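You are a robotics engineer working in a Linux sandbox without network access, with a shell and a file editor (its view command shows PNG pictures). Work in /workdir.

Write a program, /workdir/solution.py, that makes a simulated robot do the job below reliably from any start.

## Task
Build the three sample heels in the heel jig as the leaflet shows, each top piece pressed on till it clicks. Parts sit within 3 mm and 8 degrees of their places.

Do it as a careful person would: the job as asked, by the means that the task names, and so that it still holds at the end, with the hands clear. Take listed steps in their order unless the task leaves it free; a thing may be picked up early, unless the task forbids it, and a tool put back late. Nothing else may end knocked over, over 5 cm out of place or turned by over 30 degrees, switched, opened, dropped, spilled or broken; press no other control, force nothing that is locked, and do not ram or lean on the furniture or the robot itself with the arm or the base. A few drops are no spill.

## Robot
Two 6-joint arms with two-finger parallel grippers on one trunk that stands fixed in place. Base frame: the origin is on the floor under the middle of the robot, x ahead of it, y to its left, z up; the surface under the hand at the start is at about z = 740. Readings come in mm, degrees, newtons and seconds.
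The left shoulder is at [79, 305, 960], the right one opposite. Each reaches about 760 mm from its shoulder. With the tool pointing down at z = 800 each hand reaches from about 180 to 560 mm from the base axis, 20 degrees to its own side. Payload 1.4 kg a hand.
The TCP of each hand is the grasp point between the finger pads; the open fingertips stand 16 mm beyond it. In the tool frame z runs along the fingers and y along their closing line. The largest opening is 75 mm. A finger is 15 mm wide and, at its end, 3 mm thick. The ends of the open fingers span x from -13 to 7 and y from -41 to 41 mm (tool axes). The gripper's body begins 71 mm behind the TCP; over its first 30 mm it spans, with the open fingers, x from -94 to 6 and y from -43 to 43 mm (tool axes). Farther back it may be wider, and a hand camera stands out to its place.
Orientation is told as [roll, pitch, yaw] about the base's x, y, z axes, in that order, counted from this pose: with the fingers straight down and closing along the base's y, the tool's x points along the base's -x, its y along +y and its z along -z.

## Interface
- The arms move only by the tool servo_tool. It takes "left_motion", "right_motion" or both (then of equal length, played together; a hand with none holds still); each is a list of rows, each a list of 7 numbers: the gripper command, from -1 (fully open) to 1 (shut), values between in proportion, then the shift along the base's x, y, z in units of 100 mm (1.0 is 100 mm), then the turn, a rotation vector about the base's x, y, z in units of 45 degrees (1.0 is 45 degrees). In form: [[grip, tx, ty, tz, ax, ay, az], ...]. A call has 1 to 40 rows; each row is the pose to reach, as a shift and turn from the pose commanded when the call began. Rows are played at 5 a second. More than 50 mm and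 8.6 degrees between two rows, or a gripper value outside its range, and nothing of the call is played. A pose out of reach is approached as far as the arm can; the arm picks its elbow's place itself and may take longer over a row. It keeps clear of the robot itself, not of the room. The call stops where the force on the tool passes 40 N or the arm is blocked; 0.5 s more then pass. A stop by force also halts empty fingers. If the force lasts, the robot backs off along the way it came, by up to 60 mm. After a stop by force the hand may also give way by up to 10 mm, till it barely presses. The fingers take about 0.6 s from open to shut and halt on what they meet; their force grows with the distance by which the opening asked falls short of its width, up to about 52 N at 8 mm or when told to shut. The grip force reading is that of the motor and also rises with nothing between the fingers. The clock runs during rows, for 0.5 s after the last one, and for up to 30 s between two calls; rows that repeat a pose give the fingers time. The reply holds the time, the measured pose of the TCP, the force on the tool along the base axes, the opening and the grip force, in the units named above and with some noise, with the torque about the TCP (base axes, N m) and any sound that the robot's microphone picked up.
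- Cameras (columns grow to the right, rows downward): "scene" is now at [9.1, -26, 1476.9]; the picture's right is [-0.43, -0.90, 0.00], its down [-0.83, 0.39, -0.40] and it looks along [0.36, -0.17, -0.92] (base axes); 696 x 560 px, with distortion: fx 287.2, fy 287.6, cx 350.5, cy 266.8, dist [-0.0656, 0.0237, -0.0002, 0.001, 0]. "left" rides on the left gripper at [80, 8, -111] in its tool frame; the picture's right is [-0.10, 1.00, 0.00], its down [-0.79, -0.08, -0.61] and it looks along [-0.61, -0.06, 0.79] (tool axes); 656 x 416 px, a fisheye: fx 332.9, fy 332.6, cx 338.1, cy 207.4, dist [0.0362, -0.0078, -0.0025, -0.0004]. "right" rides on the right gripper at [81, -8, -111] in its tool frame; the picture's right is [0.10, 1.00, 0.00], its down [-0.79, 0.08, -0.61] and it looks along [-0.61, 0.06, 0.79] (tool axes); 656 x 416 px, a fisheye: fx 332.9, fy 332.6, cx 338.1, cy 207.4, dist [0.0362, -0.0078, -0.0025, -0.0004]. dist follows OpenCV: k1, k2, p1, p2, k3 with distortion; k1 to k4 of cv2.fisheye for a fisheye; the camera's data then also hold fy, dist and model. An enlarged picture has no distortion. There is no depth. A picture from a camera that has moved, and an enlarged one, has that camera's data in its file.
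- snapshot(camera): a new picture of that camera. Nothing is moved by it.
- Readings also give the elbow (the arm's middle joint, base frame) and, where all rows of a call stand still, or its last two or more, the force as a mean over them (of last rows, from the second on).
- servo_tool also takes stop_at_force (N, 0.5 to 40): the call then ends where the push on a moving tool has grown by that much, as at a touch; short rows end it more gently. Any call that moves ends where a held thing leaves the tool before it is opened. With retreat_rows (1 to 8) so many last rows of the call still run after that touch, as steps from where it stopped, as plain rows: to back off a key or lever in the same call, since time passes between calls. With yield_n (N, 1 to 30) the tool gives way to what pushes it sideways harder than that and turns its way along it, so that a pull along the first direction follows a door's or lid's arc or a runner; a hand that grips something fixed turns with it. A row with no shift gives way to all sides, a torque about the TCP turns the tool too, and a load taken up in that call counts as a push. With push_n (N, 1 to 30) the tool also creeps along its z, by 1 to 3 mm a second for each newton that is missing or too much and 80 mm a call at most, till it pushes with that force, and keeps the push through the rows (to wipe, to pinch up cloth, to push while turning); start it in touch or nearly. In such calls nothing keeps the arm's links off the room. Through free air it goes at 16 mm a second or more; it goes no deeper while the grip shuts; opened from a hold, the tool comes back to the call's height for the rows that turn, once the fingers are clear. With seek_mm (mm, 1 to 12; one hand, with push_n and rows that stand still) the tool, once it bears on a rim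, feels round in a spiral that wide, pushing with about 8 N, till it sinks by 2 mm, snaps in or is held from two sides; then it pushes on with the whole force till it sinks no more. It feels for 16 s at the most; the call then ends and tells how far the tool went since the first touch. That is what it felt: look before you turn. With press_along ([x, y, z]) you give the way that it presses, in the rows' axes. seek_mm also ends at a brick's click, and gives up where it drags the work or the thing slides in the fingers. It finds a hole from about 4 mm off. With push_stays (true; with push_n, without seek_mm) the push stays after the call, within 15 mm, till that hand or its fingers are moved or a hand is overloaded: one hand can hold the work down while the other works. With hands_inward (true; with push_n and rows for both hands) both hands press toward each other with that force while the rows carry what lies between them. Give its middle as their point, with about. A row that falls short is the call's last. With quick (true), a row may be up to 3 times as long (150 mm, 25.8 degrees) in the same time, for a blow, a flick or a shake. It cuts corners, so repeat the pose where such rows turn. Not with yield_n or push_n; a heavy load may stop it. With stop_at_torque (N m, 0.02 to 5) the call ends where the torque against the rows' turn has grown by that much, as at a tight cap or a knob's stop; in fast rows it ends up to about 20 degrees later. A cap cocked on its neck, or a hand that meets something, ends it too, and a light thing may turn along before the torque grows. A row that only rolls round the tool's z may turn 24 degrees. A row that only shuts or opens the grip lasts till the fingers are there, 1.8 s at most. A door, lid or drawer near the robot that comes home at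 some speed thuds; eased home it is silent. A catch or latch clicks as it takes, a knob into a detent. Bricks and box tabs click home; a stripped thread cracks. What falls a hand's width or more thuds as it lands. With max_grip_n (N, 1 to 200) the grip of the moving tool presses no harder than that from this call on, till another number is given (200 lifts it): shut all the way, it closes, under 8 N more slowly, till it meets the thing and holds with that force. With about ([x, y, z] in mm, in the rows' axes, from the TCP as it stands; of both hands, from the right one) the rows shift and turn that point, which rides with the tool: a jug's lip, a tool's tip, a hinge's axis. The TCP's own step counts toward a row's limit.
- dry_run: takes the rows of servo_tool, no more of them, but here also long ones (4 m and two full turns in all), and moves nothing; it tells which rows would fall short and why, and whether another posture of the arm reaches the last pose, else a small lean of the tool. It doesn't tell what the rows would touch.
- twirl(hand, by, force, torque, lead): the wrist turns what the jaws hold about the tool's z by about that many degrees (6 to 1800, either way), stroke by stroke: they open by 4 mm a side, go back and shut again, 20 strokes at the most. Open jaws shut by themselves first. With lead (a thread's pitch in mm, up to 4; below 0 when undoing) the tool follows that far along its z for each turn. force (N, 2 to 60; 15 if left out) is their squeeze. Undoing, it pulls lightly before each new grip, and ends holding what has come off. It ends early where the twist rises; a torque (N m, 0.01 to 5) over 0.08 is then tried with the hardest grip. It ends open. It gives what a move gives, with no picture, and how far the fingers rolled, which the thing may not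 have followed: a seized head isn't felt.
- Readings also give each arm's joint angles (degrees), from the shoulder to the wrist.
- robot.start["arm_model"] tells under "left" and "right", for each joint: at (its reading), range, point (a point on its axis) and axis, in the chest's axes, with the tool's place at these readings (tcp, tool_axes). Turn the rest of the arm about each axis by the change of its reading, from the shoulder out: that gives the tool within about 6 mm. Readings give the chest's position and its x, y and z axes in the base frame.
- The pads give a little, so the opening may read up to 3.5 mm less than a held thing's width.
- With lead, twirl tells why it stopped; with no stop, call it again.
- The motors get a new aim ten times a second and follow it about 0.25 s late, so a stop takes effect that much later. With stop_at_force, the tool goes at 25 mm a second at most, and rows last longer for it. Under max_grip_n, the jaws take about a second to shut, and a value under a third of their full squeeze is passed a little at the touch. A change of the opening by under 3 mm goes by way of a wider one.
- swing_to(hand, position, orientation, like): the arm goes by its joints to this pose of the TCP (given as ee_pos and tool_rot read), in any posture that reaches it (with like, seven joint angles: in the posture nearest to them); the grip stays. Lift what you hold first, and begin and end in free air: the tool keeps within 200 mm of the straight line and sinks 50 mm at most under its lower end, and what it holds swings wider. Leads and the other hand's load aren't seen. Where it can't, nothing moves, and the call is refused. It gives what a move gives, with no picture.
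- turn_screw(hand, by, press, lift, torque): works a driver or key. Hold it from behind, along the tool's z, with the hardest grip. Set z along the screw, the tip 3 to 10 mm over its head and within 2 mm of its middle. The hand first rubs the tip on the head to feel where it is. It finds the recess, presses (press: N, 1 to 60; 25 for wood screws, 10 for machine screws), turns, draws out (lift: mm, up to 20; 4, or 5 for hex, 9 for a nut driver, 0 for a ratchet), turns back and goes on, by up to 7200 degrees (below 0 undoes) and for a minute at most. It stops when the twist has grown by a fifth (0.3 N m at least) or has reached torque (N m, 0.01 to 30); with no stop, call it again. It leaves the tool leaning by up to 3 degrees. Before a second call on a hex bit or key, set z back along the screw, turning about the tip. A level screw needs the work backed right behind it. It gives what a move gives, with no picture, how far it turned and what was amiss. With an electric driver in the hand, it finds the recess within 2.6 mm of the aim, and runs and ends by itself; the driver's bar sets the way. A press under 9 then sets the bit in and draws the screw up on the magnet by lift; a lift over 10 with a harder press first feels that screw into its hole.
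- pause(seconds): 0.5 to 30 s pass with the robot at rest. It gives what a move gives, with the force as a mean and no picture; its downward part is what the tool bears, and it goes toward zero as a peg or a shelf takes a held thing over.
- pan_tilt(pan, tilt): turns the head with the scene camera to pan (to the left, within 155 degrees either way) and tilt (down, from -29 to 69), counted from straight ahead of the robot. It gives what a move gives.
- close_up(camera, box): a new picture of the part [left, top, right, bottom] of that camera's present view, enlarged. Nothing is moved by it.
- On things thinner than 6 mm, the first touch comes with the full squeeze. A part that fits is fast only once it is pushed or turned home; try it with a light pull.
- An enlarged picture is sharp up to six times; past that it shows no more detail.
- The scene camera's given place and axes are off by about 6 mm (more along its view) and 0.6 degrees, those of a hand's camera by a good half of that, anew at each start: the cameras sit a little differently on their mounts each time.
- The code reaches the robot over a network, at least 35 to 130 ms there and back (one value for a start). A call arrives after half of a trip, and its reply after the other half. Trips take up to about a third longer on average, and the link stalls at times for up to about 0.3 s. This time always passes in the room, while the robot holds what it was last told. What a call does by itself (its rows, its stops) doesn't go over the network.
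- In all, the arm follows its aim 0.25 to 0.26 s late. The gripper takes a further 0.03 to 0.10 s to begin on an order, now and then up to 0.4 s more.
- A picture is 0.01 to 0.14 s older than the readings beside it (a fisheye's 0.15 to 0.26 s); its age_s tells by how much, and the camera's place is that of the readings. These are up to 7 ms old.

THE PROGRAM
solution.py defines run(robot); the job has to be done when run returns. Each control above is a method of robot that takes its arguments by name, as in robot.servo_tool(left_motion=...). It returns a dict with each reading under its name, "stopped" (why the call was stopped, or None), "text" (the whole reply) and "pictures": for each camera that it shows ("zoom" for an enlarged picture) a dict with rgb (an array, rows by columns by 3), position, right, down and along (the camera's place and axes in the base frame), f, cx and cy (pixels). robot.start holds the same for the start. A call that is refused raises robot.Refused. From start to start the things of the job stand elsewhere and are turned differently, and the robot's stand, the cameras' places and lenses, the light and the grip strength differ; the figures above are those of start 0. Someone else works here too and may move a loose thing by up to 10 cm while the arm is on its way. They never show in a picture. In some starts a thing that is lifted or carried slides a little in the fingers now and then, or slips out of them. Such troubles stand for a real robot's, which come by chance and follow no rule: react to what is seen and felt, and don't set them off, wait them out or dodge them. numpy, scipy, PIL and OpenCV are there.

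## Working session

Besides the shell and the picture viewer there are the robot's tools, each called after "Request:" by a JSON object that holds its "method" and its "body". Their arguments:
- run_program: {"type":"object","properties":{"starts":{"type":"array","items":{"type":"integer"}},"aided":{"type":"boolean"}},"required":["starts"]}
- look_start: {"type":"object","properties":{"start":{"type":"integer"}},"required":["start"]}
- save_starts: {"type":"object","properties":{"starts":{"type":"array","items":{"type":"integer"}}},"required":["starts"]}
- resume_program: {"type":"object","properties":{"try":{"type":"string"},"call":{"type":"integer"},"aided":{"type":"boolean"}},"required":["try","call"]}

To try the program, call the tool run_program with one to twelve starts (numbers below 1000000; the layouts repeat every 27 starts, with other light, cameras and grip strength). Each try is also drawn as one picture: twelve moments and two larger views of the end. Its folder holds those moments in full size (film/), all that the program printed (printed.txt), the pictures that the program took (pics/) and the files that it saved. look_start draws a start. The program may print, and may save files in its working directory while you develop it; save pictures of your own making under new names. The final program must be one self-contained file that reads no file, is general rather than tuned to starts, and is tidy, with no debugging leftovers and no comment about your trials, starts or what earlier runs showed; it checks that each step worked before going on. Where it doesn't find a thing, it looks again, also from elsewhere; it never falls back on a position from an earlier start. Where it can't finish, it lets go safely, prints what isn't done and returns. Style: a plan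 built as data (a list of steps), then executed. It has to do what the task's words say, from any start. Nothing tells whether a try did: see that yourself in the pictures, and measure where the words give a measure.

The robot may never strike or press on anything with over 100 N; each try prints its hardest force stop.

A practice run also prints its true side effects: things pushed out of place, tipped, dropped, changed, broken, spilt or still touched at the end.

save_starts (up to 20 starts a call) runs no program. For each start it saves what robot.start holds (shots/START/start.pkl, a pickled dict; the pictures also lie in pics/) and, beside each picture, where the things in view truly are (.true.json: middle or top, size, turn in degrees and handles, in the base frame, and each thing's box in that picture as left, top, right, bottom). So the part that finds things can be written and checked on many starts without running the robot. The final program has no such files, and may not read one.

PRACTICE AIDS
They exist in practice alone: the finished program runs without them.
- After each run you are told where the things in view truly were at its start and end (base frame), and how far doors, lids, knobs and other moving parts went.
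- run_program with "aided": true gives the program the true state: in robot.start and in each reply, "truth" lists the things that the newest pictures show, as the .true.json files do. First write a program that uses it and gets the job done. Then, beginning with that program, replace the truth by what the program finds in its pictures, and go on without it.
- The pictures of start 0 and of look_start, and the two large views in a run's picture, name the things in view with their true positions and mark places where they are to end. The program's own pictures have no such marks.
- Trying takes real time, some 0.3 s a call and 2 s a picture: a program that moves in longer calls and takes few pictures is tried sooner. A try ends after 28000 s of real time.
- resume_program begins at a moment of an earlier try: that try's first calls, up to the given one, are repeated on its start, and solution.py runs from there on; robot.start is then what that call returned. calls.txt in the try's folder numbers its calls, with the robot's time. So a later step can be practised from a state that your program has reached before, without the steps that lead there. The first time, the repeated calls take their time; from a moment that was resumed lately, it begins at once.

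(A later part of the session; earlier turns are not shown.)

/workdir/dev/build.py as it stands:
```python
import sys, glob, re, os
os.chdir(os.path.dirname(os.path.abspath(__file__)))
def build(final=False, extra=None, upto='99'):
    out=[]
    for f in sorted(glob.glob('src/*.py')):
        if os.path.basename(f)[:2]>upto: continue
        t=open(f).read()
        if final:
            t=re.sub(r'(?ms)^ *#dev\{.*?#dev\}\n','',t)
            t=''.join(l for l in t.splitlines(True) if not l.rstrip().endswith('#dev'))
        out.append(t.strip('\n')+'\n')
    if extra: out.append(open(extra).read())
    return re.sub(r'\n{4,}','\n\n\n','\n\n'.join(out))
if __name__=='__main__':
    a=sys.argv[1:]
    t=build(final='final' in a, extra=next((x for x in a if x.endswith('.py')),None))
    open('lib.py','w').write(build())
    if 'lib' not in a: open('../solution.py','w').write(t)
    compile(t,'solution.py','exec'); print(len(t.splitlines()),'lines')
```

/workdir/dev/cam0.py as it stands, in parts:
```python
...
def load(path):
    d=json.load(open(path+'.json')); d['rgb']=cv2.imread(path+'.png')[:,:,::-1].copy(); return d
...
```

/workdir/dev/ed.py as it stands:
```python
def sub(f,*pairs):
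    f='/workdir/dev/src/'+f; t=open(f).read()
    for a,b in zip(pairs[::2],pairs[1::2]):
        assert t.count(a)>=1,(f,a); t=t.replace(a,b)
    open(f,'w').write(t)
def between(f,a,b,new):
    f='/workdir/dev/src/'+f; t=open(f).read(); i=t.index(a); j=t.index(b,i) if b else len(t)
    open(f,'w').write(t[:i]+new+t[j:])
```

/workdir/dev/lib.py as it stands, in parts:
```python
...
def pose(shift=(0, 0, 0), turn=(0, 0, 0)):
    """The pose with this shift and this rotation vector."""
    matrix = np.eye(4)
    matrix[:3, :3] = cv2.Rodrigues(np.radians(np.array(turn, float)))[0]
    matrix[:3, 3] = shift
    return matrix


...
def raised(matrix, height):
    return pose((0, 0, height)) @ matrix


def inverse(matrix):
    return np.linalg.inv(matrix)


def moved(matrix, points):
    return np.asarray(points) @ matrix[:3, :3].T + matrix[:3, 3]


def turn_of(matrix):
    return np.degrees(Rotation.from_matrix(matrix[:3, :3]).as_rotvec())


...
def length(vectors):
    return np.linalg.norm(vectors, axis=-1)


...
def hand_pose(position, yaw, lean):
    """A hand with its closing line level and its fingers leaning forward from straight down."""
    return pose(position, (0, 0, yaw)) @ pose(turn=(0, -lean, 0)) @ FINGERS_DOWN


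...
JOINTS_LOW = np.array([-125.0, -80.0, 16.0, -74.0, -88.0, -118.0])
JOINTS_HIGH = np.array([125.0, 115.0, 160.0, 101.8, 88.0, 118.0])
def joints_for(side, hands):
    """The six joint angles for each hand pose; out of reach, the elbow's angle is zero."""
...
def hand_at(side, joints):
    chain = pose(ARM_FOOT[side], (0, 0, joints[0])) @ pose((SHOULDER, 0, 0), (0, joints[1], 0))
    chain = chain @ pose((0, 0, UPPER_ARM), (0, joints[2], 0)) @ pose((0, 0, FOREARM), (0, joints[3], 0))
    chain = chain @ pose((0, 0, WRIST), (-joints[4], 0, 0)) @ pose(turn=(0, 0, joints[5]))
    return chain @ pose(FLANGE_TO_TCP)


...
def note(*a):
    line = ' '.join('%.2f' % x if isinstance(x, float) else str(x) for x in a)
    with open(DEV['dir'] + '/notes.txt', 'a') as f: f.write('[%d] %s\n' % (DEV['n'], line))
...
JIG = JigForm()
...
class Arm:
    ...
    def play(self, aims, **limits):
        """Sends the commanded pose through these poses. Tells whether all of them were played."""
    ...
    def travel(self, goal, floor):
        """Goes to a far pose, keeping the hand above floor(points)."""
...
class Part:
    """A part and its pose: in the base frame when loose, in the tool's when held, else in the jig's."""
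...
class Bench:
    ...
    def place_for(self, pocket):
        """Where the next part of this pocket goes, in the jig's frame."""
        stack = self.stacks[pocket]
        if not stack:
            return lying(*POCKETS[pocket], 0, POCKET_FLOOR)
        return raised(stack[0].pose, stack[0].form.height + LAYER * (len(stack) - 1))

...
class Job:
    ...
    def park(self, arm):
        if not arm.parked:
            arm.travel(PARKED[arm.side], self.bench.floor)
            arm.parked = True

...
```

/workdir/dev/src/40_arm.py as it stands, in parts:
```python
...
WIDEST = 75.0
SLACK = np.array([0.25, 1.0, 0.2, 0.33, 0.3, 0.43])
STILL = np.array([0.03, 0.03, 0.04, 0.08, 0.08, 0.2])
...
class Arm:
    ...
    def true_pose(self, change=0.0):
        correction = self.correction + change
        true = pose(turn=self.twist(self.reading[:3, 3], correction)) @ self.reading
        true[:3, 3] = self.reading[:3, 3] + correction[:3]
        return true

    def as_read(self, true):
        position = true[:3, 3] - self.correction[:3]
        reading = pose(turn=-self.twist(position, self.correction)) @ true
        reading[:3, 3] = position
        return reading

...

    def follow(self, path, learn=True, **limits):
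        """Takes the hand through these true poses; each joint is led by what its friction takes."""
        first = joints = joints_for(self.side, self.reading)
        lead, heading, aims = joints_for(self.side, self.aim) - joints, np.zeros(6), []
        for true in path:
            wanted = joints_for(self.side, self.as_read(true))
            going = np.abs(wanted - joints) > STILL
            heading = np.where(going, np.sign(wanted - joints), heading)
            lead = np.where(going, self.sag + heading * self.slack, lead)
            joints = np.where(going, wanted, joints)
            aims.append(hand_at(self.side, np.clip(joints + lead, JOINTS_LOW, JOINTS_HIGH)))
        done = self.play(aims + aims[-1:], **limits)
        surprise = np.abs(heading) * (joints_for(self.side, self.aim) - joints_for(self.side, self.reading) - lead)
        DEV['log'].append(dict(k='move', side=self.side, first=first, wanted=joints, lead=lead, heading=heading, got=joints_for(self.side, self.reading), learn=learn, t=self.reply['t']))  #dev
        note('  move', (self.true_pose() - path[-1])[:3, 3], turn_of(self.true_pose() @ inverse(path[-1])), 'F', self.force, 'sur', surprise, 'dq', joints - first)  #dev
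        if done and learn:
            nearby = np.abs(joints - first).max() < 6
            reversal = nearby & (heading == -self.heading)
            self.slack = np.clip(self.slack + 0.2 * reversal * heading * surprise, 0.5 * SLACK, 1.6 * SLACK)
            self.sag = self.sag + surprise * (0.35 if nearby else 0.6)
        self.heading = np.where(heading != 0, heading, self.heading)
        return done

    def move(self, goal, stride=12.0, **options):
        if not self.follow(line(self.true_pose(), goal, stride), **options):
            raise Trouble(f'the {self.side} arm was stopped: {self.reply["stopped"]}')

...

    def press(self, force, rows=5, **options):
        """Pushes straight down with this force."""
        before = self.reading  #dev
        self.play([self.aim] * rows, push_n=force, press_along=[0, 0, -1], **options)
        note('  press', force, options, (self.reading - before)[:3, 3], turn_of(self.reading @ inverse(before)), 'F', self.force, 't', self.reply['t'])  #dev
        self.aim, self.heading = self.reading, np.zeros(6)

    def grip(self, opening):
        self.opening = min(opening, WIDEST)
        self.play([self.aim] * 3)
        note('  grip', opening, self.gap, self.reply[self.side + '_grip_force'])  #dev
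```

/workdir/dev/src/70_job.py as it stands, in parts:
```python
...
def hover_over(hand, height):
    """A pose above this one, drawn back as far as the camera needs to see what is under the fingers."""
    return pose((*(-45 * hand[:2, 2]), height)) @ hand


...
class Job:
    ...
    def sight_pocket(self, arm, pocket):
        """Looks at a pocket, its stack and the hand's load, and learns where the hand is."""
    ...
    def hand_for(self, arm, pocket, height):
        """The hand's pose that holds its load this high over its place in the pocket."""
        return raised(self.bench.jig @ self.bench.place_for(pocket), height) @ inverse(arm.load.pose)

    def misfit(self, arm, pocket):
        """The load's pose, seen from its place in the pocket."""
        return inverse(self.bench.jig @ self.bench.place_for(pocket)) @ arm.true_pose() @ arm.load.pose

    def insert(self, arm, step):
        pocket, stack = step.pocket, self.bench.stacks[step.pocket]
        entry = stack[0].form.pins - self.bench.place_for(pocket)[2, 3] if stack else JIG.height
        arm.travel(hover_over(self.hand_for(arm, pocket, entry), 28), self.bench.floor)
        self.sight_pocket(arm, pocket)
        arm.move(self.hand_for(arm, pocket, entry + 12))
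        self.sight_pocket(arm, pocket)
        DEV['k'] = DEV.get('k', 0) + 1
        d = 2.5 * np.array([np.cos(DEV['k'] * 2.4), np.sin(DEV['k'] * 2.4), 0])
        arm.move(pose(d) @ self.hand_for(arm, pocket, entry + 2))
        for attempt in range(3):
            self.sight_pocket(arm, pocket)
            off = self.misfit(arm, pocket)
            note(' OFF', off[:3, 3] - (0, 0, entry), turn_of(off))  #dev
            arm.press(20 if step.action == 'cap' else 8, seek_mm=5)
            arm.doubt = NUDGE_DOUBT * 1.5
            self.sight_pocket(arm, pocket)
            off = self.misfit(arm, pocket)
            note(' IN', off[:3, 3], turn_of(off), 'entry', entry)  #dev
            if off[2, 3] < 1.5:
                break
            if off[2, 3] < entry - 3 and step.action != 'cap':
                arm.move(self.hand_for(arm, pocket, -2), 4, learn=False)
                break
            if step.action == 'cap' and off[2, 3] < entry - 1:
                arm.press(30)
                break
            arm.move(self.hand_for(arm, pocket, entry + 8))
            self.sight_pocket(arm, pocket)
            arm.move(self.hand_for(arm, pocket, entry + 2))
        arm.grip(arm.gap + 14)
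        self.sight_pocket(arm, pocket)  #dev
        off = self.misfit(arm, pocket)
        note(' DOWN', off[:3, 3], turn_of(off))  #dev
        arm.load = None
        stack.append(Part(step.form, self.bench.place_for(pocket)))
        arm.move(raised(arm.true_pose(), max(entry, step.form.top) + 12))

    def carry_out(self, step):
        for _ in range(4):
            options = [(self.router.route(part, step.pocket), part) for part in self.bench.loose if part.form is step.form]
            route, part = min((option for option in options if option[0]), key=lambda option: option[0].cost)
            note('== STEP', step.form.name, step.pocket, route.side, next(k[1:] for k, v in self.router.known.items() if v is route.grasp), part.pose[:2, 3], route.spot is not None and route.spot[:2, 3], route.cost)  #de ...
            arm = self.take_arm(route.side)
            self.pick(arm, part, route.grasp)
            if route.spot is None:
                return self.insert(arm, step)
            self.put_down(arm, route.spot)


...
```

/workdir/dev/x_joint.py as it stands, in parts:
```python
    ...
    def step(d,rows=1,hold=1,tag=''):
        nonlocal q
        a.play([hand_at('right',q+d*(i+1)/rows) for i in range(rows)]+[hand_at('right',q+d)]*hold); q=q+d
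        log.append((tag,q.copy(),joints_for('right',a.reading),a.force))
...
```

```bash
cd /workdir/dev; cat plot.py | head -30; python3 - <<'E'
import pickle, numpy as np
np.set_printoptions(precision=2, suppress=True, linewidth=200)
L=pickle.load(open('../runs/009_start3/log.pkl','rb'))
q0=L[0][1]
for i,(t,c,g,f) in enumerate(L):
    if i<40 or t in('still','j3','big','bigslow'): print(i,t,'cmd',(c-q0)[1:4],'got',(g-q0)[1:4],'lag',(c-g)[:5])
E
```

```text
import numpy as np, cv2
def plot(series,W=620,H=330,title=''):
    im=np.full((H,W,3),255,np.uint8); X=np.concatenate([s[0] for s in series]); Y=np.concatenate([s[1] for s in series])
    x0,x1,y0,y1=X.min(),X.max(),Y.min(),Y.max(); f=lambda x,y:(int(40+(x-x0)/(x1-x0+1e-9)*(W-50)),int(H-20-(y-y0)/(y1-y0+1e-9)*(H-40)))
    st=10**np.floor(np.log10((y1-y0)/3+1e-9)); st*=5 if (y1-y0)/st>15 else 2 if (y1-y0)/st>8 else 1
    for y in np.arange(np.ceil(y0/st)*st,y1,st): cv2.line(im,f(x0,y),f(x1,y),(225,225,225)); cv2.putText(im,'%.1f'%y,(0,f(x0,y)[1]+4),0,.4,(0,0,0))
    for s,c in zip(series,[(200,0,0),(0,0,220),(0,150,0),(0,0,0)]):
        P=[f(x,y) for x,y in zip(*s[:2])]
        if len(s)<3: cv2.polylines(im,[np.array(P)],False,c,1,cv2.LINE_AA)
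        for p in P: cv2.circle(im,p,2,c,-1)
    cv2.putText(im,title+'  x %.1f..%.1f'%(x0,x1),(45,14),0,.5,(0,0,0)); return im
0 all cmd [0. 0. 0.] got [-0.65 -0.3  -0.13] lag [ 0.12  0.65  0.3   0.13 -0.06]
1 all cmd [0.3 0.2 0.2] got [-0.06 -0.35  0.22] lag [ 0.2   0.36  0.55 -0.02  0.04]
2 all cmd [0.6 0.4 0.4] got [ 0.47 -0.4   0.77] lag [ 0.21  0.13  0.8  -0.37  0.17]
3 all cmd [0.9 0.6 0.6] got [0.41 0.04 0.63] lag [ 0.18  0.49  0.56 -0.03  0.33]
4 all cmd [1.2 0.8 0.8] got [0.43 0.72 0.4 ] lag [0.26 0.77 0.08 0.4  0.08]
5 all cmd [1.5 1.  1. ] got [0.81 0.86 0.83] lag [0.22 0.69 0.14 0.17 0.27]
6 all cmd [1.8 1.2 1.2] got [0.93 1.02 0.79] lag [0.29 0.87 0.18 0.41 0.2 ]
7 all cmd [2.1 1.4 1.4] got [1.2  1.61 1.08] lag [ 0.17  0.9  -0.21  0.32  0.35]
8 all cmd [2.4 1.6 1.6] got [1.56 1.6  1.3 ] lag [0.17 0.84 0.   0.3  0.22]
9 all cmd [2.7 1.8 1.8] got [2.04 1.76 1.67] lag [0.22 0.66 0.04 0.13 0.32]
10 all cmd [3. 2. 2.] got [2.2  1.84 1.73] lag [0.29 0.8  0.16 0.27 0.17]
11 all cmd [3.3 2.2 2.2] got [2.67 1.87 2.14] lag [0.26 0.63 0.33 0.06 0.25]
12 all cmd [3.6 2.4 2.4] got [2.74 2.37 2.01] lag [0.29 0.86 0.03 0.39 0.16]
13 all cmd [3.9 2.6 2.6] got [3.1  2.33 2.5 ] lag [0.23 0.8  0.27 0.1  0.29]
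14 all cmd [4.2 2.8 2.8] got [3.43 2.96 2.7 ] lag [ 0.22  0.77 -0.16  0.1   0.18]
15 all cmd [4.5 3.  3. ] got [3.69 2.88 2.7 ] lag [0.22 0.81 0.12 0.3  0.23]
16 all cmd [4.2 2.8 2.8] got [3.86 2.81 3.  ] lag [ 0.11  0.34 -0.01 -0.2   0.17]
17 all cmd [3.9 2.6 2.6] got [3.83 2.69 2.56] lag [ 0.07  0.07 -0.09  0.04  0.03]
18 all cmd [3.6 2.4 2.4] got [3.71 2.57 2.37] lag [-0.   -0.11 -0.17  0.03 -0.08]
19 all cmd [3.3 2.2 2.2] got [3.82 2.25 2.39] lag [-0.02 -0.52 -0.05 -0.19 -0.15]
20 all cmd [3. 2. 2.] got [3.72 2.25 2.38] lag [-0.05 -0.72 -0.25 -0.38 -0.27]
21 all cmd [2.7 1.8 1.8] got [3.74 1.98 2.27] lag [-0.03 -1.04 -0.18 -0.47 -0.43]
22 all cmd [2.4 1.6 1.6] got [3.35 2.2  1.51] lag [-0.16 -0.95 -0.6   0.09 -0.33]
23 all cmd [2.1 1.4 1.4] got [3.11 1.8  1.5 ] lag [-0.2  -1.01 -0.4  -0.1  -0.2 ]
24 all cmd [1.8 1.2 1.2] got [2.61 1.75 1.06] lag [-0.26 -0.81 -0.55  0.14 -0.22]
25 all cmd [1.5 1.  1. ] got [2.38 1.82 0.93] lag [-0.2  -0.88 -0.82  0.07 -0.45]
26 all cmd [1.2 0.8 0.8] got [2.23 1.03 1.01] lag [-0.26 -1.03 -0.23 -0.21 -0.29]
27 all cmd [0.9 0.6 0.6] got [1.88 0.83 0.58] lag [-0.28 -0.98 -0.23  0.02 -0.33]
28 all cmd [0.6 0.4 0.4] got [1.85 0.65 0.66] lag [-0.22 -1.25 -0.25 -0.26 -0.47]
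29 all cmd [0.3 0.2 0.2] got [1.63 0.25 0.56] lag [-0.25 -1.33 -0.05 -0.36 -0.45]
30 all cmd [0. 0. 0.] got [1.26 0.33 0.19] lag [-0.13 -1.26 -0.33 -0.19 -0.53]
31 all cmd [-0.3 -0.2 -0.2] got [ 1.07 -0.37  0.27] lag [-0.2  -1.37  0.17 -0.47 -0.45]
32 all cmd [-0.6 -0.4 -0.4] got [ 0.77 -0.27 -0.15] lag [-0.17 -1.37 -0.13 -0.25 -0.49]
33 all cmd [-0.9 -0.6 -0.6] got [ 0.33 -0.31 -0.19] lag [-0.16 -1.23 -0.29 -0.41 -0.32]
34 all cmd [-1.2 -0.8 -0.8] got [ 0.17 -0.97 -0.11] lag [-0.24 -1.37  0.17 -0.69 -0.32]
35 all cmd [-1.5 -1.  -1. ] got [-0.27 -0.88 -0.55] lag [-0.31 -1.23 -0.12 -0.45 -0.25]
36 all cmd [-1.8 -1.2 -1.2] got [-0.49 -1.28 -0.59] lag [-0.28 -1.31  0.08 -0.61 -0.34]
37 all cmd [-2.1 -1.4 -1.4] got [-0.71 -1.43 -0.8 ] lag [-0.35 -1.39  0.03 -0.6  -0.27]
38 all cmd [-1.8 -1.2 -1.2] got [-0.9  -1.26 -0.92] lag [-0.26 -0.9   0.06 -0.28 -0.16]
39 all cmd [-1.5 -1.  -1. ] got [-0.88 -1.06 -1.27] lag [-0.17 -0.62  0.06  0.27 -0.05]
60 still cmd [4.5 3.  3. ] got [3.66 2.78 2.8 ] lag [0.29 0.84 0.22 0.2  0.37]
61 still cmd [4.5 3.  3. ] got [3.71 2.69 2.9 ] lag [0.25 0.79 0.31 0.1  0.46]
62 still cmd [4.5 3.  3. ] got [3.78 2.78 2.91] lag [0.23 0.72 0.22 0.09 0.36]
63 still cmd [4.5 3.  3. ] got [3.78 2.78 2.91] lag [0.23 0.72 0.22 0.09 0.36]
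64 still cmd [4.5 3.  3. ] got [3.76 2.82 2.89] lag [0.22 0.74 0.18 0.11 0.36]
65 still cmd [4.5 3.  3. ] got [3.74 2.88 2.84] lag [0.21 0.76 0.12 0.16 0.35]
66 j3 cmd [4.5 3.  2.8] got [3.98 2.98 2.79] lag [0.2  0.52 0.02 0.01 0.42]
67 j3 cmd [4.5 3.  2.6] got [3.96 2.98 2.74] lag [ 0.22  0.54  0.02 -0.14  0.33]
68 j3 cmd [4.5 3.  2.4] got [3.99 2.95 2.8 ] lag [ 0.19  0.51  0.05 -0.4   0.42]
69 j3 cmd [4.5 3.  2.2] got [4.06 2.96 2.01] lag [0.16 0.44 0.04 0.19 0.4 ]
70 j3 cmd [4.5 3.  2. ] got [4.02 3.03 1.98] lag [ 0.17  0.48 -0.03  0.02  0.4 ]
71 j3 cmd [4.5 3.  1.8] got [3.95 3.18 1.9 ] lag [ 0.16  0.55 -0.18 -0.1   0.4 ]
72 j3 cmd [4.5 3.  1.6] got [3.95 3.17 1.92] lag [ 0.16  0.55 -0.17 -0.32  0.4 ]
73 j3 cmd [4.5 3.  1.4] got [4.03 3.05 1.23] lag [ 0.17  0.47 -0.05  0.17  0.37]
74 j3 cmd [4.5 3.  1.2] got [4.11 2.93 1.34] lag [ 0.18  0.39  0.07 -0.14  0.32]
75 j3 cmd [4.5 3.  1. ] got [4.1  2.98 1.31] lag [ 0.18  0.4   0.02 -0.31  0.32]
76 j3 cmd [4.5 3.  0.8] got [4.07 3.16 0.51] lag [ 0.18  0.43 -0.16  0.29  0.39]
77 j3 cmd [4.5 3.  0.6] got [4.14 3.05 0.63] lag [ 0.18  0.36 -0.05 -0.03  0.34]
78 j3 cmd [4.5 3.  0.8] got [4.14 3.05 0.63] lag [ 0.18  0.36 -0.05  0.17  0.34]
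79 j3 cmd [4.5 3.  1. ] got [4.06 3.83 0.56] lag [ 0.15  0.44 -0.83  0.44  0.41]
80 j3 cmd [4.5 3.  1.2] got [4.19 3.42 1.28] lag [ 0.18  0.31 -0.42 -0.08  0.37]
81 j3 cmd [4.5 3.  1.4] got [4.1  3.49 1.16] lag [ 0.16  0.4  -0.49  0.24  0.34]
82 j3 cmd [4.5 3.  1.6] got [4.05 3.56 1.42] lag [ 0.12  0.45 -0.56  0.18  0.4 ]
83 j3 cmd [4.5 3.  1.8] got [4.06 3.5  1.46] lag [ 0.1   0.44 -0.5   0.34  0.4 ]
84 j3 cmd [4.5 3.  2. ] got [4.01 3.62 1.47] lag [ 0.15  0.49 -0.62  0.53  0.34]
85 j3 cmd [4.5 3.  2.2] got [4.1  3.45 1.7 ] lag [ 0.14  0.4  -0.45  0.5   0.38]
86 j3 cmd [4.5 3.  2.4] got [4.11 3.4  1.74] lag [ 0.1   0.39 -0.4   0.66  0.38]
87 j3 cmd [4.5 3.  2.6] got [4.19 2.9  2.96] lag [ 0.13  0.31  0.1  -0.36  0.34]
88 j3 cmd [4.5 3.  2.8] got [4.23 2.82 3.  ] lag [ 0.1   0.27  0.18 -0.2   0.35]
89 j3 cmd [4.5 3.  3. ] got [4.15 2.94 2.87] lag [0.09 0.35 0.06 0.13 0.4 ]
114 big cmd [5.4 3.6 3.6] got [4.51 3.5  3.1 ] lag [0.23 0.89 0.1  0.5  0.35]
115 big cmd [6.3 4.2 4.2] got [5.57 3.9  3.9 ] lag [0.2  0.73 0.3  0.3  0.38]
116 big cmd [7.2 4.8 4.8] got [5.65 4.07 4.09] lag [0.37 1.55 0.73 0.71 0.72]
117 big cmd [8.1 5.4 5.4] got [5.72 4.13 4.22] lag [0.64 2.38 1.27 1.18 1.09]
118 big cmd [9. 6. 6.] got [5.81 4.17 4.38] lag [0.89 3.19 1.83 1.62 1.52]
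119 big cmd [9.9 6.6 6.6] got [5.75 4.35 4.37] lag [1.16 4.15 2.25 2.23 1.86]
120 big cmd [10.8  7.2  7.2] got [6.14 3.8  5.08] lag [1.43 4.66 3.4  2.12 2.26]
121 big cmd [11.7  7.8  7.8] got [5.82 4.57 4.49] lag [1.71 5.88 3.23 3.31 2.61]
122 big cmd [12.6  8.4  8.4] got [6.03 4.55 4.82] lag [1.97 6.57 3.85 3.58 2.99]
123 big cmd [13.5  9.   9. ] got [6.11 4.65 5.  ] lag [2.21 7.39 4.35 4.   3.35]
124 big cmd [14.4  9.6  9.6] got [6.32 4.35 5.38] lag [2.43 8.08 5.25 4.22 3.75]
125 big cmd [15.3 10.2 10.2] got [6.28 4.65 5.29] lag [2.69 9.02 5.55 4.91 4.14]
126 bigslow cmd [14.4  9.6  9.6] got [6.42 4.29 5.66] lag [2.48 7.98 5.31 3.94 3.7 ]
127 bigslow cmd [13.5  9.   9. ] got [6.33 4.3  5.66] lag [2.25 7.17 4.7  3.34 3.32]
128 bigslow cmd [12.6  8.4  8.4] got [6.13 4.47 5.43] lag [2.01 6.47 3.93 2.97 2.92]
129 bigslow cmd [11.7  7.8  7.8] got [6.01 4.24 5.07] lag [1.83 5.69 3.56 2.73 2.39]
130 bigslow cmd [10.8  7.2  7.2] got [5.97 4.17 5.07] lag [1.53 4.83 3.03 2.13 2.  ]
131 bigslow cmd [9.9 6.6 6.6] got [6.09 3.82 5.12] lag [1.28 3.81 2.78 1.48 1.59]
132 bigslow cmd [9. 6. 6.] got [5.85 4.13 4.84] lag [1.01 3.15 1.87 1.16 1.25]
133 bigslow cmd [8.1 5.4 5.4] got [5.83 4.06 4.54] lag [0.77 2.27 1.34 0.86 0.87]
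134 bigslow cmd [7.2 4.8 4.8] got [5.72 4.07 4.3 ] lag [0.55 1.48 0.73 0.5  0.43]
135 bigslow cmd [6.3 4.2 4.2] got [5.7  3.91 4.39] lag [ 0.23  0.6   0.29 -0.19  0.1 ]
136 bigslow cmd [5.4 3.6 3.6] got [5.61 3.85 3.99] lag [-0.01 -0.21 -0.25 -0.39 -0.19]
137 bigslow cmd [4.5 3.  3. ] got [5.52 2.99 3.38] lag [-0.07 -1.02  0.01 -0.38 -0.35]
```

```bash
cd /workdir/dev; cat > x_noise.py <<'E'
def run(robot):
    job=Job(robot); a=job.arms['right']; job.park(job.arms['left'])
    a.travel(hand_pose((500,-60,880),0,20),job.bench.floor)
    log=[]; base=a.aim.copy()
    def rec(tag): log.append((tag,a.aim.copy(),a.reading.copy(),np.array(a.reply['right_joint angles']),a.force,a.reply['t']))
    def go(d,rows=1,hold=1,tag='',**k):
        s=a.aim
        a.play([pose(np.array(d)*(i+1)/rows)@s for i in range(rows)]+[pose(d)@s]*hold,**k); rec(tag)
    rec('0')
    for i in range(10): go([0,0,.01*(-1)**i],tag='tiny')
    for i in range(8): go([0,0,.3*(-1)**i],tag='alt.3')
    for i in range(12): go([0,0,-1],tag='d1')
    for i in range(10): go([0,0,-1],rows=5,hold=3,tag='d1slow')
    for i in range(8): go([0,0,-1],rows=1,hold=0,tag='d1nohold')
    for i in range(8): go([0,0,-4],rows=4,hold=1,tag='d4')
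    for i in range(12): go([.5,0,0],tag='x.5')
    for i in range(12): go([-.5,0,0],tag='x-.5')
    pickle.dump(log,open('log.pkl','wb'))
E
python3 build.py x_noise.py
```

```text
1260 lines
```

Request:
{"method": "run_program", "body": {"starts": [3]}}

```text
start 3: the program ran to its end; ended at 108 s after 82 calls; force stops 0; side effects: none; picture: runs/012_start3/film.png
truly, at the start (base frame, mm): low heel seat middle [290.0, -108.0, 758.0], turned 61.0 degrees; large lift middle [374.0, 334.0, 744.0], turned 122.0 degrees; middling lift middle [539.0, 103.0, 744.0], turned -34.0 degrees; medium heel seat middle [384.0, -483.0, 762.0], turned -67.0 degrees; large lift middle [595.0, -174.0, 744.0], turned -156.0 degrees; middling lift middle [374.0, 108.0, 744.0], turned 89.0 degrees; small lift middle [321.0, -9.0, 744.0], turned -99.0 degrees; high heel seat middle [366.0, -337.0, 766.0], turned -31.0 degrees; large lift middle [263.0, 169.0, 744.0], turned -77.0 degrees; middling lift middle [341.0, -231.0, 744.0], turned 64.0 degrees; small lift middle [574.0, -292.0, 744.0], turned -3.0 degrees; tiny lift middle [485.0, 229.0, 744.0], turned -14.0 degrees; top piece middle [263.0, -467.0, 744.0], turned -150.0 degrees; top piece middle [285.0, -310.0, 744.0], turned 169.0 degrees; top piece middle [603.0, -7.0, 744.0], turned -162.0 degrees
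truly, at the end (base frame, mm): low heel seat middle [290.0, -108.0, 758.0], turned 61.0 degrees; large lift middle [374.0, 334.0, 744.0], turned 122.0 degrees; middling lift middle [539.0, 103.0, 744.0], turned -34.0 degrees; medium heel seat middle [384.0, -483.0, 762.0], turned -67.0 degrees; large lift middle [595.0, -174.0, 744.0], turned -156.0 degrees; middling lift middle [374.0, 108.0, 744.0], turned 89.0 degrees; small lift middle [321.0, -9.0, 744.0], turned -99.0 degrees; high heel seat middle [366.0, -337.0, 766.0], turned -31.0 degrees; large lift middle [263.0, 169.0, 744.0], turned -77.0 degrees; middling lift middle [341.0, -231.0, 744.0], turned 64.0 degrees; small lift middle [574.0, -292.0, 744.0], turned -3.0 degrees; tiny lift middle [485.0, 229.0, 744.0], turned -14.0 degrees; top piece middle [263.0, -467.0, 744.0], turned -150.0 degrees; top piece middle [285.0, -310.0, 744.0], turned 169.0 degrees; top piece middle [603.0, -7.0, 744.0], turned -162.0 degrees; leaflet middle [769.0, -55.0, 873.0], turned -91.0 degrees
```

```bash
cd /workdir/dev; python3 - <<'E'
import pickle, numpy as np
from lib import *
L=pickle.load(open('../runs/012_start3/log.pkl','rb'))
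a0=L[0][1]; q0=joints_for('right',a0); j0=L[0][3]
for i,(t,a,r,j,f,tt) in enumerate(L):
    print('%2d %-8s'%(i,t),'cmd',(a-a0)[[0,2],3],'err',(r-a)[:3,3],'lag',(joints_for('right',a)-joints_for('right',r))[:5],'j',(j-j0)[[1,3,4]])
E
```

```text
 0 0        cmd [0. 0.] err [-2.41 -1.3   1.47] lag [ 0.03  0.62 -0.75 -0.01 -0.24] j [0. 0. 0.]
 1 tiny     cmd [0.   0.01] err [-2.41 -1.3   1.46] lag [ 0.03  0.62 -0.75 -0.01 -0.24] j [0.1 0.  0. ]
 2 tiny     cmd [0. 0.] err [-2.31 -1.3   1.57] lag [ 0.04  0.6  -0.68 -0.05 -0.24] j [0.1 0.  0. ]
 3 tiny     cmd [0.   0.01] err [-2.31 -1.2   1.56] lag [ 0.03  0.58 -0.66 -0.06 -0.23] j [0.1 0.  0. ]
 4 tiny     cmd [0. 0.] err [-2.21 -1.2   1.57] lag [ 0.03  0.56 -0.61 -0.09 -0.24] j [ 0.1 -0.1  0. ]
 5 tiny     cmd [0.   0.01] err [-2.21 -1.1   1.56] lag [ 0.02  0.54 -0.59 -0.1  -0.23] j [ 0.1 -0.1  0. ]
 6 tiny     cmd [0. 0.] err [-2.11 -1.1   1.57] lag [ 0.03  0.52 -0.54 -0.12 -0.23] j [ 0.1 -0.1  0. ]
 7 tiny     cmd [0.   0.01] err [-2.11 -1.    1.66] lag [ 0.02  0.5  -0.49 -0.15 -0.23] j [ 0.1 -0.1  0. ]
 8 tiny     cmd [0. 0.] err [-2.01 -1.    1.67] lag [ 0.01  0.59 -0.65  0.01 -0.18] j [ 0.1 -0.1  0. ]
 9 tiny     cmd [0.   0.01] err [-2.01 -1.    1.66] lag [ 0.01  0.59 -0.65  0.01 -0.18] j [ 0.1 -0.1  0. ]
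10 tiny     cmd [0. 0.] err [-1.91 -0.9   1.67] lag [ 0.03  0.61 -0.69  0.08 -0.28] j [ 0.1 -0.1  0. ]
11 alt.3    cmd [0.  0.3] err [-1.61 -0.4   2.27] lag [-0.02  0.58 -0.51  0.02 -0.22] j [ 0.1 -0.3  0. ]
12 alt.3    cmd [0. 0.] err [-1.61 -0.4   2.47] lag [-0.02  0.58 -0.48 -0.02 -0.22] j [ 0.1 -0.3  0. ]
13 alt.3    cmd [0.  0.3] err [-1.51 -0.4   2.17] lag [-0.01  0.55 -0.49  0.02 -0.22] j [ 0.1 -0.3  0. ]
14 alt.3    cmd [0. 0.] err [-1.51 -0.4   2.47] lag [-0.01  0.56 -0.43 -0.04 -0.22] j [ 0.1 -0.3  0. ]
15 alt.3    cmd [0.  0.3] err [-1.61 -0.2   2.27] lag [-0.04  0.55 -0.46 -0.01 -0.21] j [ 0.1 -0.3  0. ]
16 alt.3    cmd [0. 0.] err [-1.51 -0.2   2.57] lag [-0.03  0.53 -0.36 -0.09 -0.21] j [ 0.1 -0.3  0. ]
17 alt.3    cmd [0.  0.3] err [-1.51 -0.1   2.27] lag [-0.04  0.51 -0.39 -0.04 -0.21] j [ 0.1 -0.3  0. ]
18 alt.3    cmd [0. 0.] err [-1.51 -0.1   2.57] lag [-0.04  0.51 -0.33 -0.1  -0.21] j [ 0.2 -0.3  0. ]
19 d1       cmd [ 0. -1.] err [-1.51 -0.    3.47] lag [-0.05  0.52 -0.14 -0.31 -0.21] j [ 0.2 -0.3  0. ]
20 d1       cmd [ 0. -2.] err [-1.21  0.3   4.47] lag [-0.05  0.59 -0.06 -0.32 -0.25] j [ 0.2 -0.4 -0.1]
21 d1       cmd [ 0. -3.] err [-0.31  0.5   5.37] lag [-0.03  0.63  0.06 -0.26 -0.22] j [ 0.2 -0.4 -0.4]
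22 d1       cmd [ 0. -4.] err [0.39 0.9  5.97] lag [-0.02  0.57  0.27 -0.28 -0.26] j [ 0.2 -0.2 -0.6]
23 d1       cmd [ 0. -5.] err [0.29 0.8  6.57] lag [-0.01  0.63  0.3  -0.37 -0.26] j [ 0.2 -0.1 -0.8]
24 d1       cmd [ 0. -6.] err [0.39 0.7  7.47] lag [ 0.    0.65  0.47 -0.55 -0.27] j [ 0.2 -0.1 -0.8]
25 d1       cmd [ 0. -7.] err [0.49 1.1  6.87] lag [-0.05  0.66  0.3  -0.32 -0.21] j [ 0.2  0.2 -1.1]
26 d1       cmd [ 0. -8.] err [0.29 1.2  6.87] lag [-0.07  0.7   0.23 -0.29 -0.2 ] j [ 0.2  0.4 -1.3]
27 d1       cmd [ 0. -9.] err [0.49 0.9  7.37] lag [-0.01  0.6   0.54 -0.59 -0.23] j [ 0.3  0.4 -1.4]
28 d1       cmd [  0. -10.] err [1.29 0.9  7.47] lag [ 0.03  0.68  0.39 -0.29 -0.24] j [ 0.3  0.5 -1.7]
29 d1       cmd [  0. -11.] err [1.29 1.4  7.87] lag [-0.02  0.62  0.59 -0.43 -0.23] j [ 0.4  0.6 -1.8]
30 d1       cmd [  0. -12.] err [0.79 1.1  7.57] lag [-0.03  0.62  0.54 -0.52 -0.18] j [ 0.4  0.8 -2.1]
31 d1slow   cmd [  0. -13.] err [1.09 1.4  7.97] lag [-0.03  0.68  0.5  -0.41 -0.22] j [ 0.4  1.  -2.3]
32 d1slow   cmd [  0. -14.] err [0.79 1.1  7.27] lag [-0.03  0.62  0.46 -0.45 -0.18] j [ 0.5  1.3 -2.5]
33 d1slow   cmd [  0. -15.] err [0.89 1.4  8.07] lag [-0.07  0.69  0.52 -0.49 -0.12] j [ 0.5  1.3 -2.6]
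34 d1slow   cmd [  0. -16.] err [0.69 1.3  7.47] lag [-0.06  0.64  0.49 -0.49 -0.17] j [ 0.5  1.7 -3. ]
35 d1slow   cmd [  0. -17.] err [0.59 1.3  8.27] lag [-0.06  0.69  0.57 -0.63 -0.17] j [ 0.5  1.7 -3. ]
36 d1slow   cmd [  0. -18.] err [1.29 1.6  7.67] lag [-0.05  0.46  0.85 -0.68 -0.17] j [ 0.7  1.7 -3.2]
37 d1slow   cmd [  0. -19.] err [0.59 1.1  6.27] lag [-0.03  0.56  0.37 -0.38 -0.23] j [ 0.8  2.2 -3.6]
38 d1slow   cmd [  0. -20.] err [0.59 1.   7.17] lag [-0.05  0.55  0.59 -0.64 -0.14] j [ 0.8  2.2 -3.6]
39 d1slow   cmd [  0. -21.] err [1.09 1.2  7.97] lag [-0.03  0.6   0.67 -0.63 -0.18] j [ 0.8  2.2 -3.7]
40 d1slow   cmd [  0. -22.] err [1.29 1.7  8.37] lag [-0.05  0.66  0.64 -0.53 -0.22] j [ 0.8  2.3 -4. ]
41 d1nohold cmd [  0. -23.] err [1.99 1.2  8.07] lag [ 0.04  0.55  0.77 -0.55 -0.21] j [ 0.8  2.5 -4.2]
42 d1nohold cmd [  0. -24.] err [1.99 1.7  9.17] lag [-0.03  0.62  0.87 -0.65 -0.14] j [ 0.8  2.5 -4.3]
43 d1nohold cmd [  0. -25.] err [2.29 1.6  9.17] lag [-0.    0.57  0.96 -0.68 -0.15] j [ 1.   2.5 -4.5]
44 d1nohold cmd [  0. -26.] err [2.09 1.7  8.77] lag [-0.02  0.61  0.81 -0.55 -0.18] j [ 1.   2.8 -4.8]
45 d1nohold cmd [  0. -27.] err [2.09 1.7  8.47] lag [-0.03  0.59  0.77 -0.51 -0.15] j [ 1.1  2.9 -4.9]
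46 d1nohold cmd [  0. -28.] err [1.39 1.7  7.87] lag [-0.05  0.65  0.54 -0.42 -0.22] j [ 1.1  3.2 -5.2]
47 d1nohold cmd [  0. -29.] err [1.39 1.4  8.17] lag [-0.05  0.65  0.61 -0.54 -0.13] j [ 1.1  3.4 -5.3]
48 d1nohold cmd [  0. -30.] err [1.39 1.7  8.57] lag [-0.08  0.63  0.74 -0.65 -0.12] j [ 1.1  3.5 -5.5]
49 d4       cmd [  0. -34.] err [1.69 1.5  8.27] lag [-0.03  0.74  0.45 -0.35 -0.15] j [ 1.3  4.2 -6.4]
50 d4       cmd [  0. -38.] err [1.29 1.4  8.07] lag [-0.02  0.77  0.36 -0.36 -0.23] j [ 1.5  4.7 -7.1]
51 d4       cmd [  0. -42.] err [1.59 1.4  8.07] lag [-0.01  0.72  0.47 -0.43 -0.2 ] j [ 1.8  5.2 -7.9]
52 d4       cmd [  0. -46.] err [2.49 2.1  9.07] lag [-0.04  0.59  0.92 -0.67 -0.14] j [ 2.1  5.4 -8.4]
53 d4       cmd [  0. -50.] err [1.59 2.   7.37] lag [-0.09  0.59  0.55 -0.42 -0.12] j [ 2.4  6.1 -9.3]
54 d4       cmd [  0. -54.] err [1.59 2.4  8.17] lag [-0.12  0.75  0.42 -0.33 -0.15] j [  2.6   6.5 -10. ]
55 d4       cmd [  0. -58.] err [1.59 2.2  8.37] lag [-0.1   0.81  0.36 -0.32 -0.15] j [  2.9   6.9 -10.7]
56 d4       cmd [  0. -62.] err [1.59 1.8  8.47] lag [-0.05  0.79  0.44 -0.47 -0.19] j [  3.1   7.4 -11.4]
57 x.5      cmd [  0.5 -62. ] err [0.89 1.7  8.07] lag [-0.11  0.88  0.19 -0.37 -0.08] j [  3.2   7.4 -11.4]
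58 x.5      cmd [  1. -62.] err [0.29 1.1  6.27] lag [-0.08  0.73  0.07 -0.32 -0.1 ] j [  3.3   7.4 -11.4]
59 x.5      cmd [  1.5 -62. ] err [-0.21  1.1   6.17] lag [-0.11  0.83 -0.14 -0.22 -0.09] j [  3.3   7.4 -11.4]
60 x.5      cmd [  2. -62.] err [-1.11  0.5   3.97] lag [-0.09  0.73 -0.44 -0.02 -0.13] j [  3.6   7.4 -11.4]
61 x.5      cmd [  2.5 -62. ] err [-1.01  0.9   3.57] lag [-0.13  0.61 -0.33 -0.05 -0.09] j [  3.8   7.2 -11.4]
62 x.5      cmd [  3. -62.] err [-1.51  0.9   3.57] lag [-0.17  0.82 -0.71  0.22 -0.03] j [  3.8   7.2 -11.4]
63 x.5      cmd [  3.5 -62. ] err [-0.81  1.3   3.37] lag [-0.16  0.74 -0.64  0.36 -0.07] j [  4.    6.8 -11.4]
64 x.5      cmd [  4. -62.] err [-1.21  1.3   3.47] lag [-0.18  0.83 -0.79  0.42 -0.07] j [  4.    6.8 -11.4]
65 x.5      cmd [  4.5 -62. ] err [-0.21  1.9   4.17] lag [-0.2   0.67 -0.35  0.22 -0.01] j [  4.2   6.3 -11.2]
66 x.5      cmd [  5. -62.] err [-0.61  1.9   4.17] lag [-0.23  0.76 -0.51  0.29 -0.01] j [  4.3   6.3 -11.2]
67 x.5      cmd [  5.5 -62. ] err [-1.11  1.9   4.17] lag [-0.25  0.88 -0.72  0.38  0.  ] j [  4.3   6.2 -11.2]
68 x.5      cmd [  6. -62.] err [-0.61  2.4   4.07] lag [-0.26  0.59 -0.2   0.04 -0.01] j [  4.6   5.6 -10.9]
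69 x-.5     cmd [  5.5 -62. ] err [-0.11  2.5   4.07] lag [-0.24  0.47  0.02 -0.04 -0.05] j [  4.6   5.6 -10.9]
70 x-.5     cmd [  5. -62.] err [0.39 2.4  4.07] lag [-0.2   0.37  0.2  -0.12 -0.06] j [  4.6   5.6 -10.9]
71 x-.5     cmd [  4.5 -62. ] err [0.79 2.8  4.07] lag [-0.22  0.23  0.47 -0.25 -0.06] j [  4.6   5.6 -10.9]
72 x-.5     cmd [  4. -62.] err [1.29 2.7  4.07] lag [-0.18  0.13  0.65 -0.33 -0.07] j [  4.6   5.6 -10.9]
73 x-.5     cmd [  3.5 -62. ] err [1.49 2.4  3.77] lag [-0.14  0.11  0.63 -0.27 -0.08] j [  4.6   5.7 -10.9]
74 x-.5     cmd [  3. -62.] err [1.99 2.3  3.67] lag [-0.1   0.    0.8  -0.33 -0.09] j [  4.6   5.7 -10.9]
75 x-.5     cmd [  2.5 -62. ] err [0.09 1.4  0.57] lag [-0.13 -0.19  0.49 -0.32 -0.03] j [  4.6   6.3 -11. ]
76 x-.5     cmd [  2. -62.] err [0.59 1.4  0.57] lag [-0.11 -0.3   0.7  -0.41 -0.04] j [  4.6   6.3 -11. ]
77 x-.5     cmd [  1.5 -62. ] err [-0.41  1.2  -1.03] lag [-0.14 -0.4   0.52 -0.36 -0.07] j [  4.6   6.7 -11.2]
78 x-.5     cmd [  1. -62.] err [-0.71  0.6  -1.93] lag [-0.09 -0.55  0.63 -0.53 -0.09] j [  4.6   6.9 -11.2]
79 x-.5     cmd [  0.5 -62. ] err [-0.31  0.5  -1.93] lag [-0.05 -0.62  0.76 -0.58 -0.1 ] j [  4.6   6.9 -11.2]
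80 x-.5     cmd [  0. -62.] err [-0.81  0.5  -2.93] lag [-0.06 -0.67  0.62 -0.47 -0.17] j [  4.6   7.1 -11.3]
```

```bash
cd /workdir/dev; cat > /tmp/e.py <<'E'
from ed import *
between('40_arm.py','    def follow(self','        done = self.play(aims','''    def drive(self, path, learn=True, **limits):
        """Takes the joints through these angles; each is led by what its friction takes."""
        first = joints = joints_for(self.side, self.reading)
        lead, heading, aims = joints_for(self.side, self.aim) - joints, np.zeros(6), []
        for wanted in path:
            going = np.abs(wanted - joints) > STILL
            heading = np.where(going, np.sign(wanted - joints), heading)
            lead = np.where(going, self.sag + heading * self.slack, lead)
            joints = np.where(going, wanted, joints)
            aims.append(hand_at(self.side, np.clip(joints + lead, JOINTS_LOW, JOINTS_HIGH)))
''')
sub('40_arm.py',"""        note('  move', (self.true_pose() - path[-1])[:3, 3], turn_of(self.true_pose() @ inverse(path[-1])), 'F'""",
"""        note('  move', (self.reading - hand_at(self.side, path[-1]))[:3, 3], turn_of(self.reading @ inverse(hand_at(self.side, path[-1]))), 'F'""",
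'''    def move(self, goal''','''    def follow(self, path, **options):
        return self.drive([joints_for(self.side, self.as_read(true)) for true in path], **options)

    def rates(self, joints, point):
        """How far this point of the hand moves for a degree of each joint."""
        here = moved(hand_at(self.side, joints), point)
        return np.stack([100 * (moved(hand_at(self.side, joints + step), point) - here) for step in 0.01 * np.eye(6)], 1)

    def lower(self, point, target, run_up=0.0, **options):
        """Brings a point of the hand straight down to the target, turning three joints only.

        The joints stick and slip in short moves, so with a run-up each of the three starts afresh
        from the same side, and the others stand still.
        """
        joints, start = joints_for(self.side, self.reading), moved(self.true_pose(), point)
        offset = moved(self.reading, point) - start
        top = max(start[2], target[2] + run_up)
        stops = [(*start[:2], top)] * (top > start[2] + 0.5) + [(*target[:2], top)] * 3 * (run_up > 0)
        heights = np.linspace(top, target[2], 2 + int((top - target[2]) / 3.5))[1:]
        path = []
        for stop in stops + [(*target[:2], height) for height in heights]:
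            for _ in range(3):
                miss = stop + offset - moved(hand_at(self.side, joints), point)
                joints = joints + FINE_JOINTS @ np.linalg.solve(self.rates(joints, point) @ FINE_JOINTS, miss)
            path.append(joints)
        if run_up:
            for n in (3, 2):
                path[len(stops) - n] = path[len(stops) - n] - SWING
        return self.drive(path, **options)

    def move(self, goal''',
'''STILL = ''','''FINE_JOINTS = np.eye(6)[:, [1, 3, 4]]
SWING = np.array([0, 0, 0, 0, 1.5, 0])
STILL = ''',
'SLACK = np.array([0.25, 1.0, 0.2, 0.33, 0.3, 0.43])','SLACK = np.array([0.25, 0.9, 0.4, 0.35, 0.3, 0.43])')
between('40_arm.py','    def press(self','    def grip(self','''    def press(self, point, force):
        """Leads the soft joints so far that this point of the hand bears down with this force."""
        joints = joints_for(self.side, self.reading)
        lead = self.sag + self.heading * self.slack * FINE_JOINTS.sum(1) - force * self.rates(joints, point)[2] / STIFFNESS
        start = joints_for(self.side, self.aim)
        before = self.reading  #dev
        done = self.play([hand_at(self.side, aim) for aim in np.linspace(start, joints + lead, 5)[[1, 2, 3, 4, 4]]])
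        note('  press', force, lead, (moved(self.reading, point) - moved(before, point)), turn_of(self.reading @ inverse(before)), 'dq', joints_for(self.side, self.reading) - joints, 'F', self.force, self.reply['text'].split('left_ee_pos')[0][:300].replace('\\n', ' | '), [k for k in self.reply if k not in self.robot.start])  #dev
        return done

''')
sub('40_arm.py','STILL = ','''# The joints' stiffness, in N mm of work for a degree of motion, for each degree of lead.
STIFFNESS = np.array([80, 80, 80, 10, 10, 10]) * 1000 * np.radians(1)**2
STILL = ''')
between('70_job.py','    def insert(self','    def carry_out','''    def insert(self, arm, step):
        pocket, stack = step.pocket, self.bench.stacks[step.pocket]
        entry = stack[0].form.pins + stack[0].pose[2, 3] - self.bench.place_for(pocket)[2, 3] if stack else JIG.height
        arm.travel(hover_over(self.hand_for(arm, pocket, entry), 28), self.bench.floor)
        self.sight_pocket(arm, pocket)
        for _ in range(3):
            arm.move(self.hand_for(arm, pocket, entry + 12))
            self.sight_pocket(arm, pocket)
            off = self.misfit(arm, pocket)
            note(' OFF', off[:3, 3] - (0, 0, entry), turn_of(off))  #dev
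            if length(off[:2, 3]) < 5 and length(turn_of(off)) < 1.5:
                break
        bias = np.zeros(3)
        for attempt in range(8):
            point = arm.load.pose[:3, 3]
            place = (self.bench.jig @ self.bench.place_for(pocket))[:3, 3]
            arm.lower(point, place + bias + (0, 0, entry - 4), 15, learn=False)
            bias[:2] -= 0.7 * (moved(arm.true_pose(), point) - place)[:2]
            self.sight_pocket(arm, pocket)
            off = self.misfit(arm, pocket)
            note(' IN', attempt, off[:3, 3] - (0, 0, entry), turn_of(off), 'entry', entry)  #dev
            if off[2, 3] < entry - 1.5 or length(off[:2, 3]) < 0.8:
                point = arm.load.pose[:3, 3]
                arm.lower(point, moved(arm.true_pose(), point) - (0, 0, off[2, 3] + 3), learn=False)
                self.sight_pocket(arm, pocket)
                off = self.misfit(arm, pocket)
                note(' HOME', off[:3, 3], turn_of(off))  #dev
                if off[2, 3] < 1.5 or step.action == 'cap' and off[2, 3] < entry - 1:
                    break
        if step.action == 'cap':
            for force in (5, 10, 15, 20, 25, 30):
                arm.press(arm.load.pose[:3, 3], force)
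                self.sight_pocket(arm, pocket)
                off = self.misfit(arm, pocket)
                note(' PRESSED', off[:3, 3], turn_of(off))  #dev
            arm.press(arm.load.pose[:3, 3], 0)
        arm.grip(arm.gap + 14)
        arm.load = None
        stack.append(Part(step.form, self.bench.place_for(pocket)))
        arm.move(raised(arm.true_pose(), max(entry, step.form.top) + 12))
        self.sight_pocket(arm, pocket)  #dev

''')
E
PYTHONPATH=. python3 /tmp/e.py; python3 build.py
```

```text
1280 lines
```

Request:
{"method": "run_program", "body": {"starts": [3]}}

```text
start 3: the program crashed; ended at 49 s after 24 calls; force stops 0; side effects: sh low is still touched; picture: runs/013_start3/film.png
truly, at the start (base frame, mm): low heel seat middle [290.0, -108.0, 758.0], turned 61.0 degrees; large lift middle [374.0, 334.0, 744.0], turned 122.0 degrees; middling lift middle [539.0, 103.0, 744.0], turned -34.0 degrees; medium heel seat middle [384.0, -483.0, 762.0], turned -67.0 degrees; large lift middle [595.0, -174.0, 744.0], turned -156.0 degrees; middling lift middle [374.0, 108.0, 744.0], turned 89.0 degrees; small lift middle [321.0, -9.0, 744.0], turned -99.0 degrees; high heel seat middle [366.0, -337.0, 766.0], turned -31.0 degrees; large lift middle [263.0, 169.0, 744.0], turned -77.0 degrees; middling lift middle [341.0, -231.0, 744.0], turned 64.0 degrees; small lift middle [574.0, -292.0, 744.0], turned -3.0 degrees; tiny lift middle [485.0, 229.0, 744.0], turned -14.0 degrees; top piece middle [263.0, -467.0, 744.0], turned -150.0 degrees; top piece middle [285.0, -310.0, 744.0], turned 169.0 degrees; top piece middle [603.0, -7.0, 744.0], turned -162.0 degrees
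truly, at the end (base frame, mm): low heel seat middle [473.0, -6.0, 783.0], turned -90.0 degrees; large lift middle [374.0, 334.0, 744.0], turned 122.0 degrees; middling lift middle [539.0, 103.0, 744.0], turned -34.0 degrees; medium heel seat middle [384.0, -483.0, 762.0], turned -67.0 degrees; large lift middle [595.0, -174.0, 744.0], turned -156.0 degrees; middling lift middle [374.0, 108.0, 744.0], turned 89.0 degrees; small lift middle [321.0, -9.0, 744.0], turned -99.0 degrees; high heel seat middle [366.0, -337.0, 766.0], turned -31.0 degrees; large lift middle [263.0, 169.0, 744.0], turned -77.0 degrees; middling lift middle [341.0, -231.0, 744.0], turned 64.0 degrees; small lift middle [574.0, -292.0, 744.0], turned -3.0 degrees; tiny lift middle [485.0, 229.0, 744.0], turned -14.0 degrees; top piece middle [263.0, -467.0, 744.0], turned -150.0 degrees; top piece middle [285.0, -310.0, 744.0], turned 169.0 degrees; top piece middle [603.0, -7.0, 744.0], turned -162.0 degrees; leaflet middle [769.0, -55.0, 873.0], turned -91.0 degrees
[]
Traceback (most recent call last):
  File "solution.py", line 1276, in run
    job.carry_out(step)
    ~~~~~~~~~~~~~^^^^^^
  File "solution.py", line 1267, in carry_out
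    return self.insert(arm, step)
           ~~~~~~~~~~~^^^^^^^^^^^
  File "solution.py", line 1233, in insert
    arm.lower(point, place + bias + (0, 0, entry - 4), 15, learn=False)
    ~~~~~~~~~^^^^^^^^^^^^^^^^^^^^^^^^^^^^^^^^^^^^^^^^^^^^^^^^^^^^^^^^^^
  File "solution.py", line 768, in lower
    stops = [(*start[:2], top)] * (top > start[2] + 0.5) + [(*target[:2], top)] * 3 * (run_up > 0)
            ~~~~~~~~~~~~~~~~~~~~^~~~~~~~~~~~~~~~~~~~~~~~
TypeError: can't multiply sequence by non-int of type 'numpy.bool'
```

```bash
cd /workdir/dev; python3 - <<'E'
from ed import *
sub('40_arm.py',"[(*start[:2], top)] * (top > start[2] + 0.5) + [(*target[:2], top)] * 3 * (run_up > 0)","[(*start[:2], top)] + [(*target[:2], top)] * 3 if run_up else []")
E
python3 build.py
```

```text
1280 lines
```

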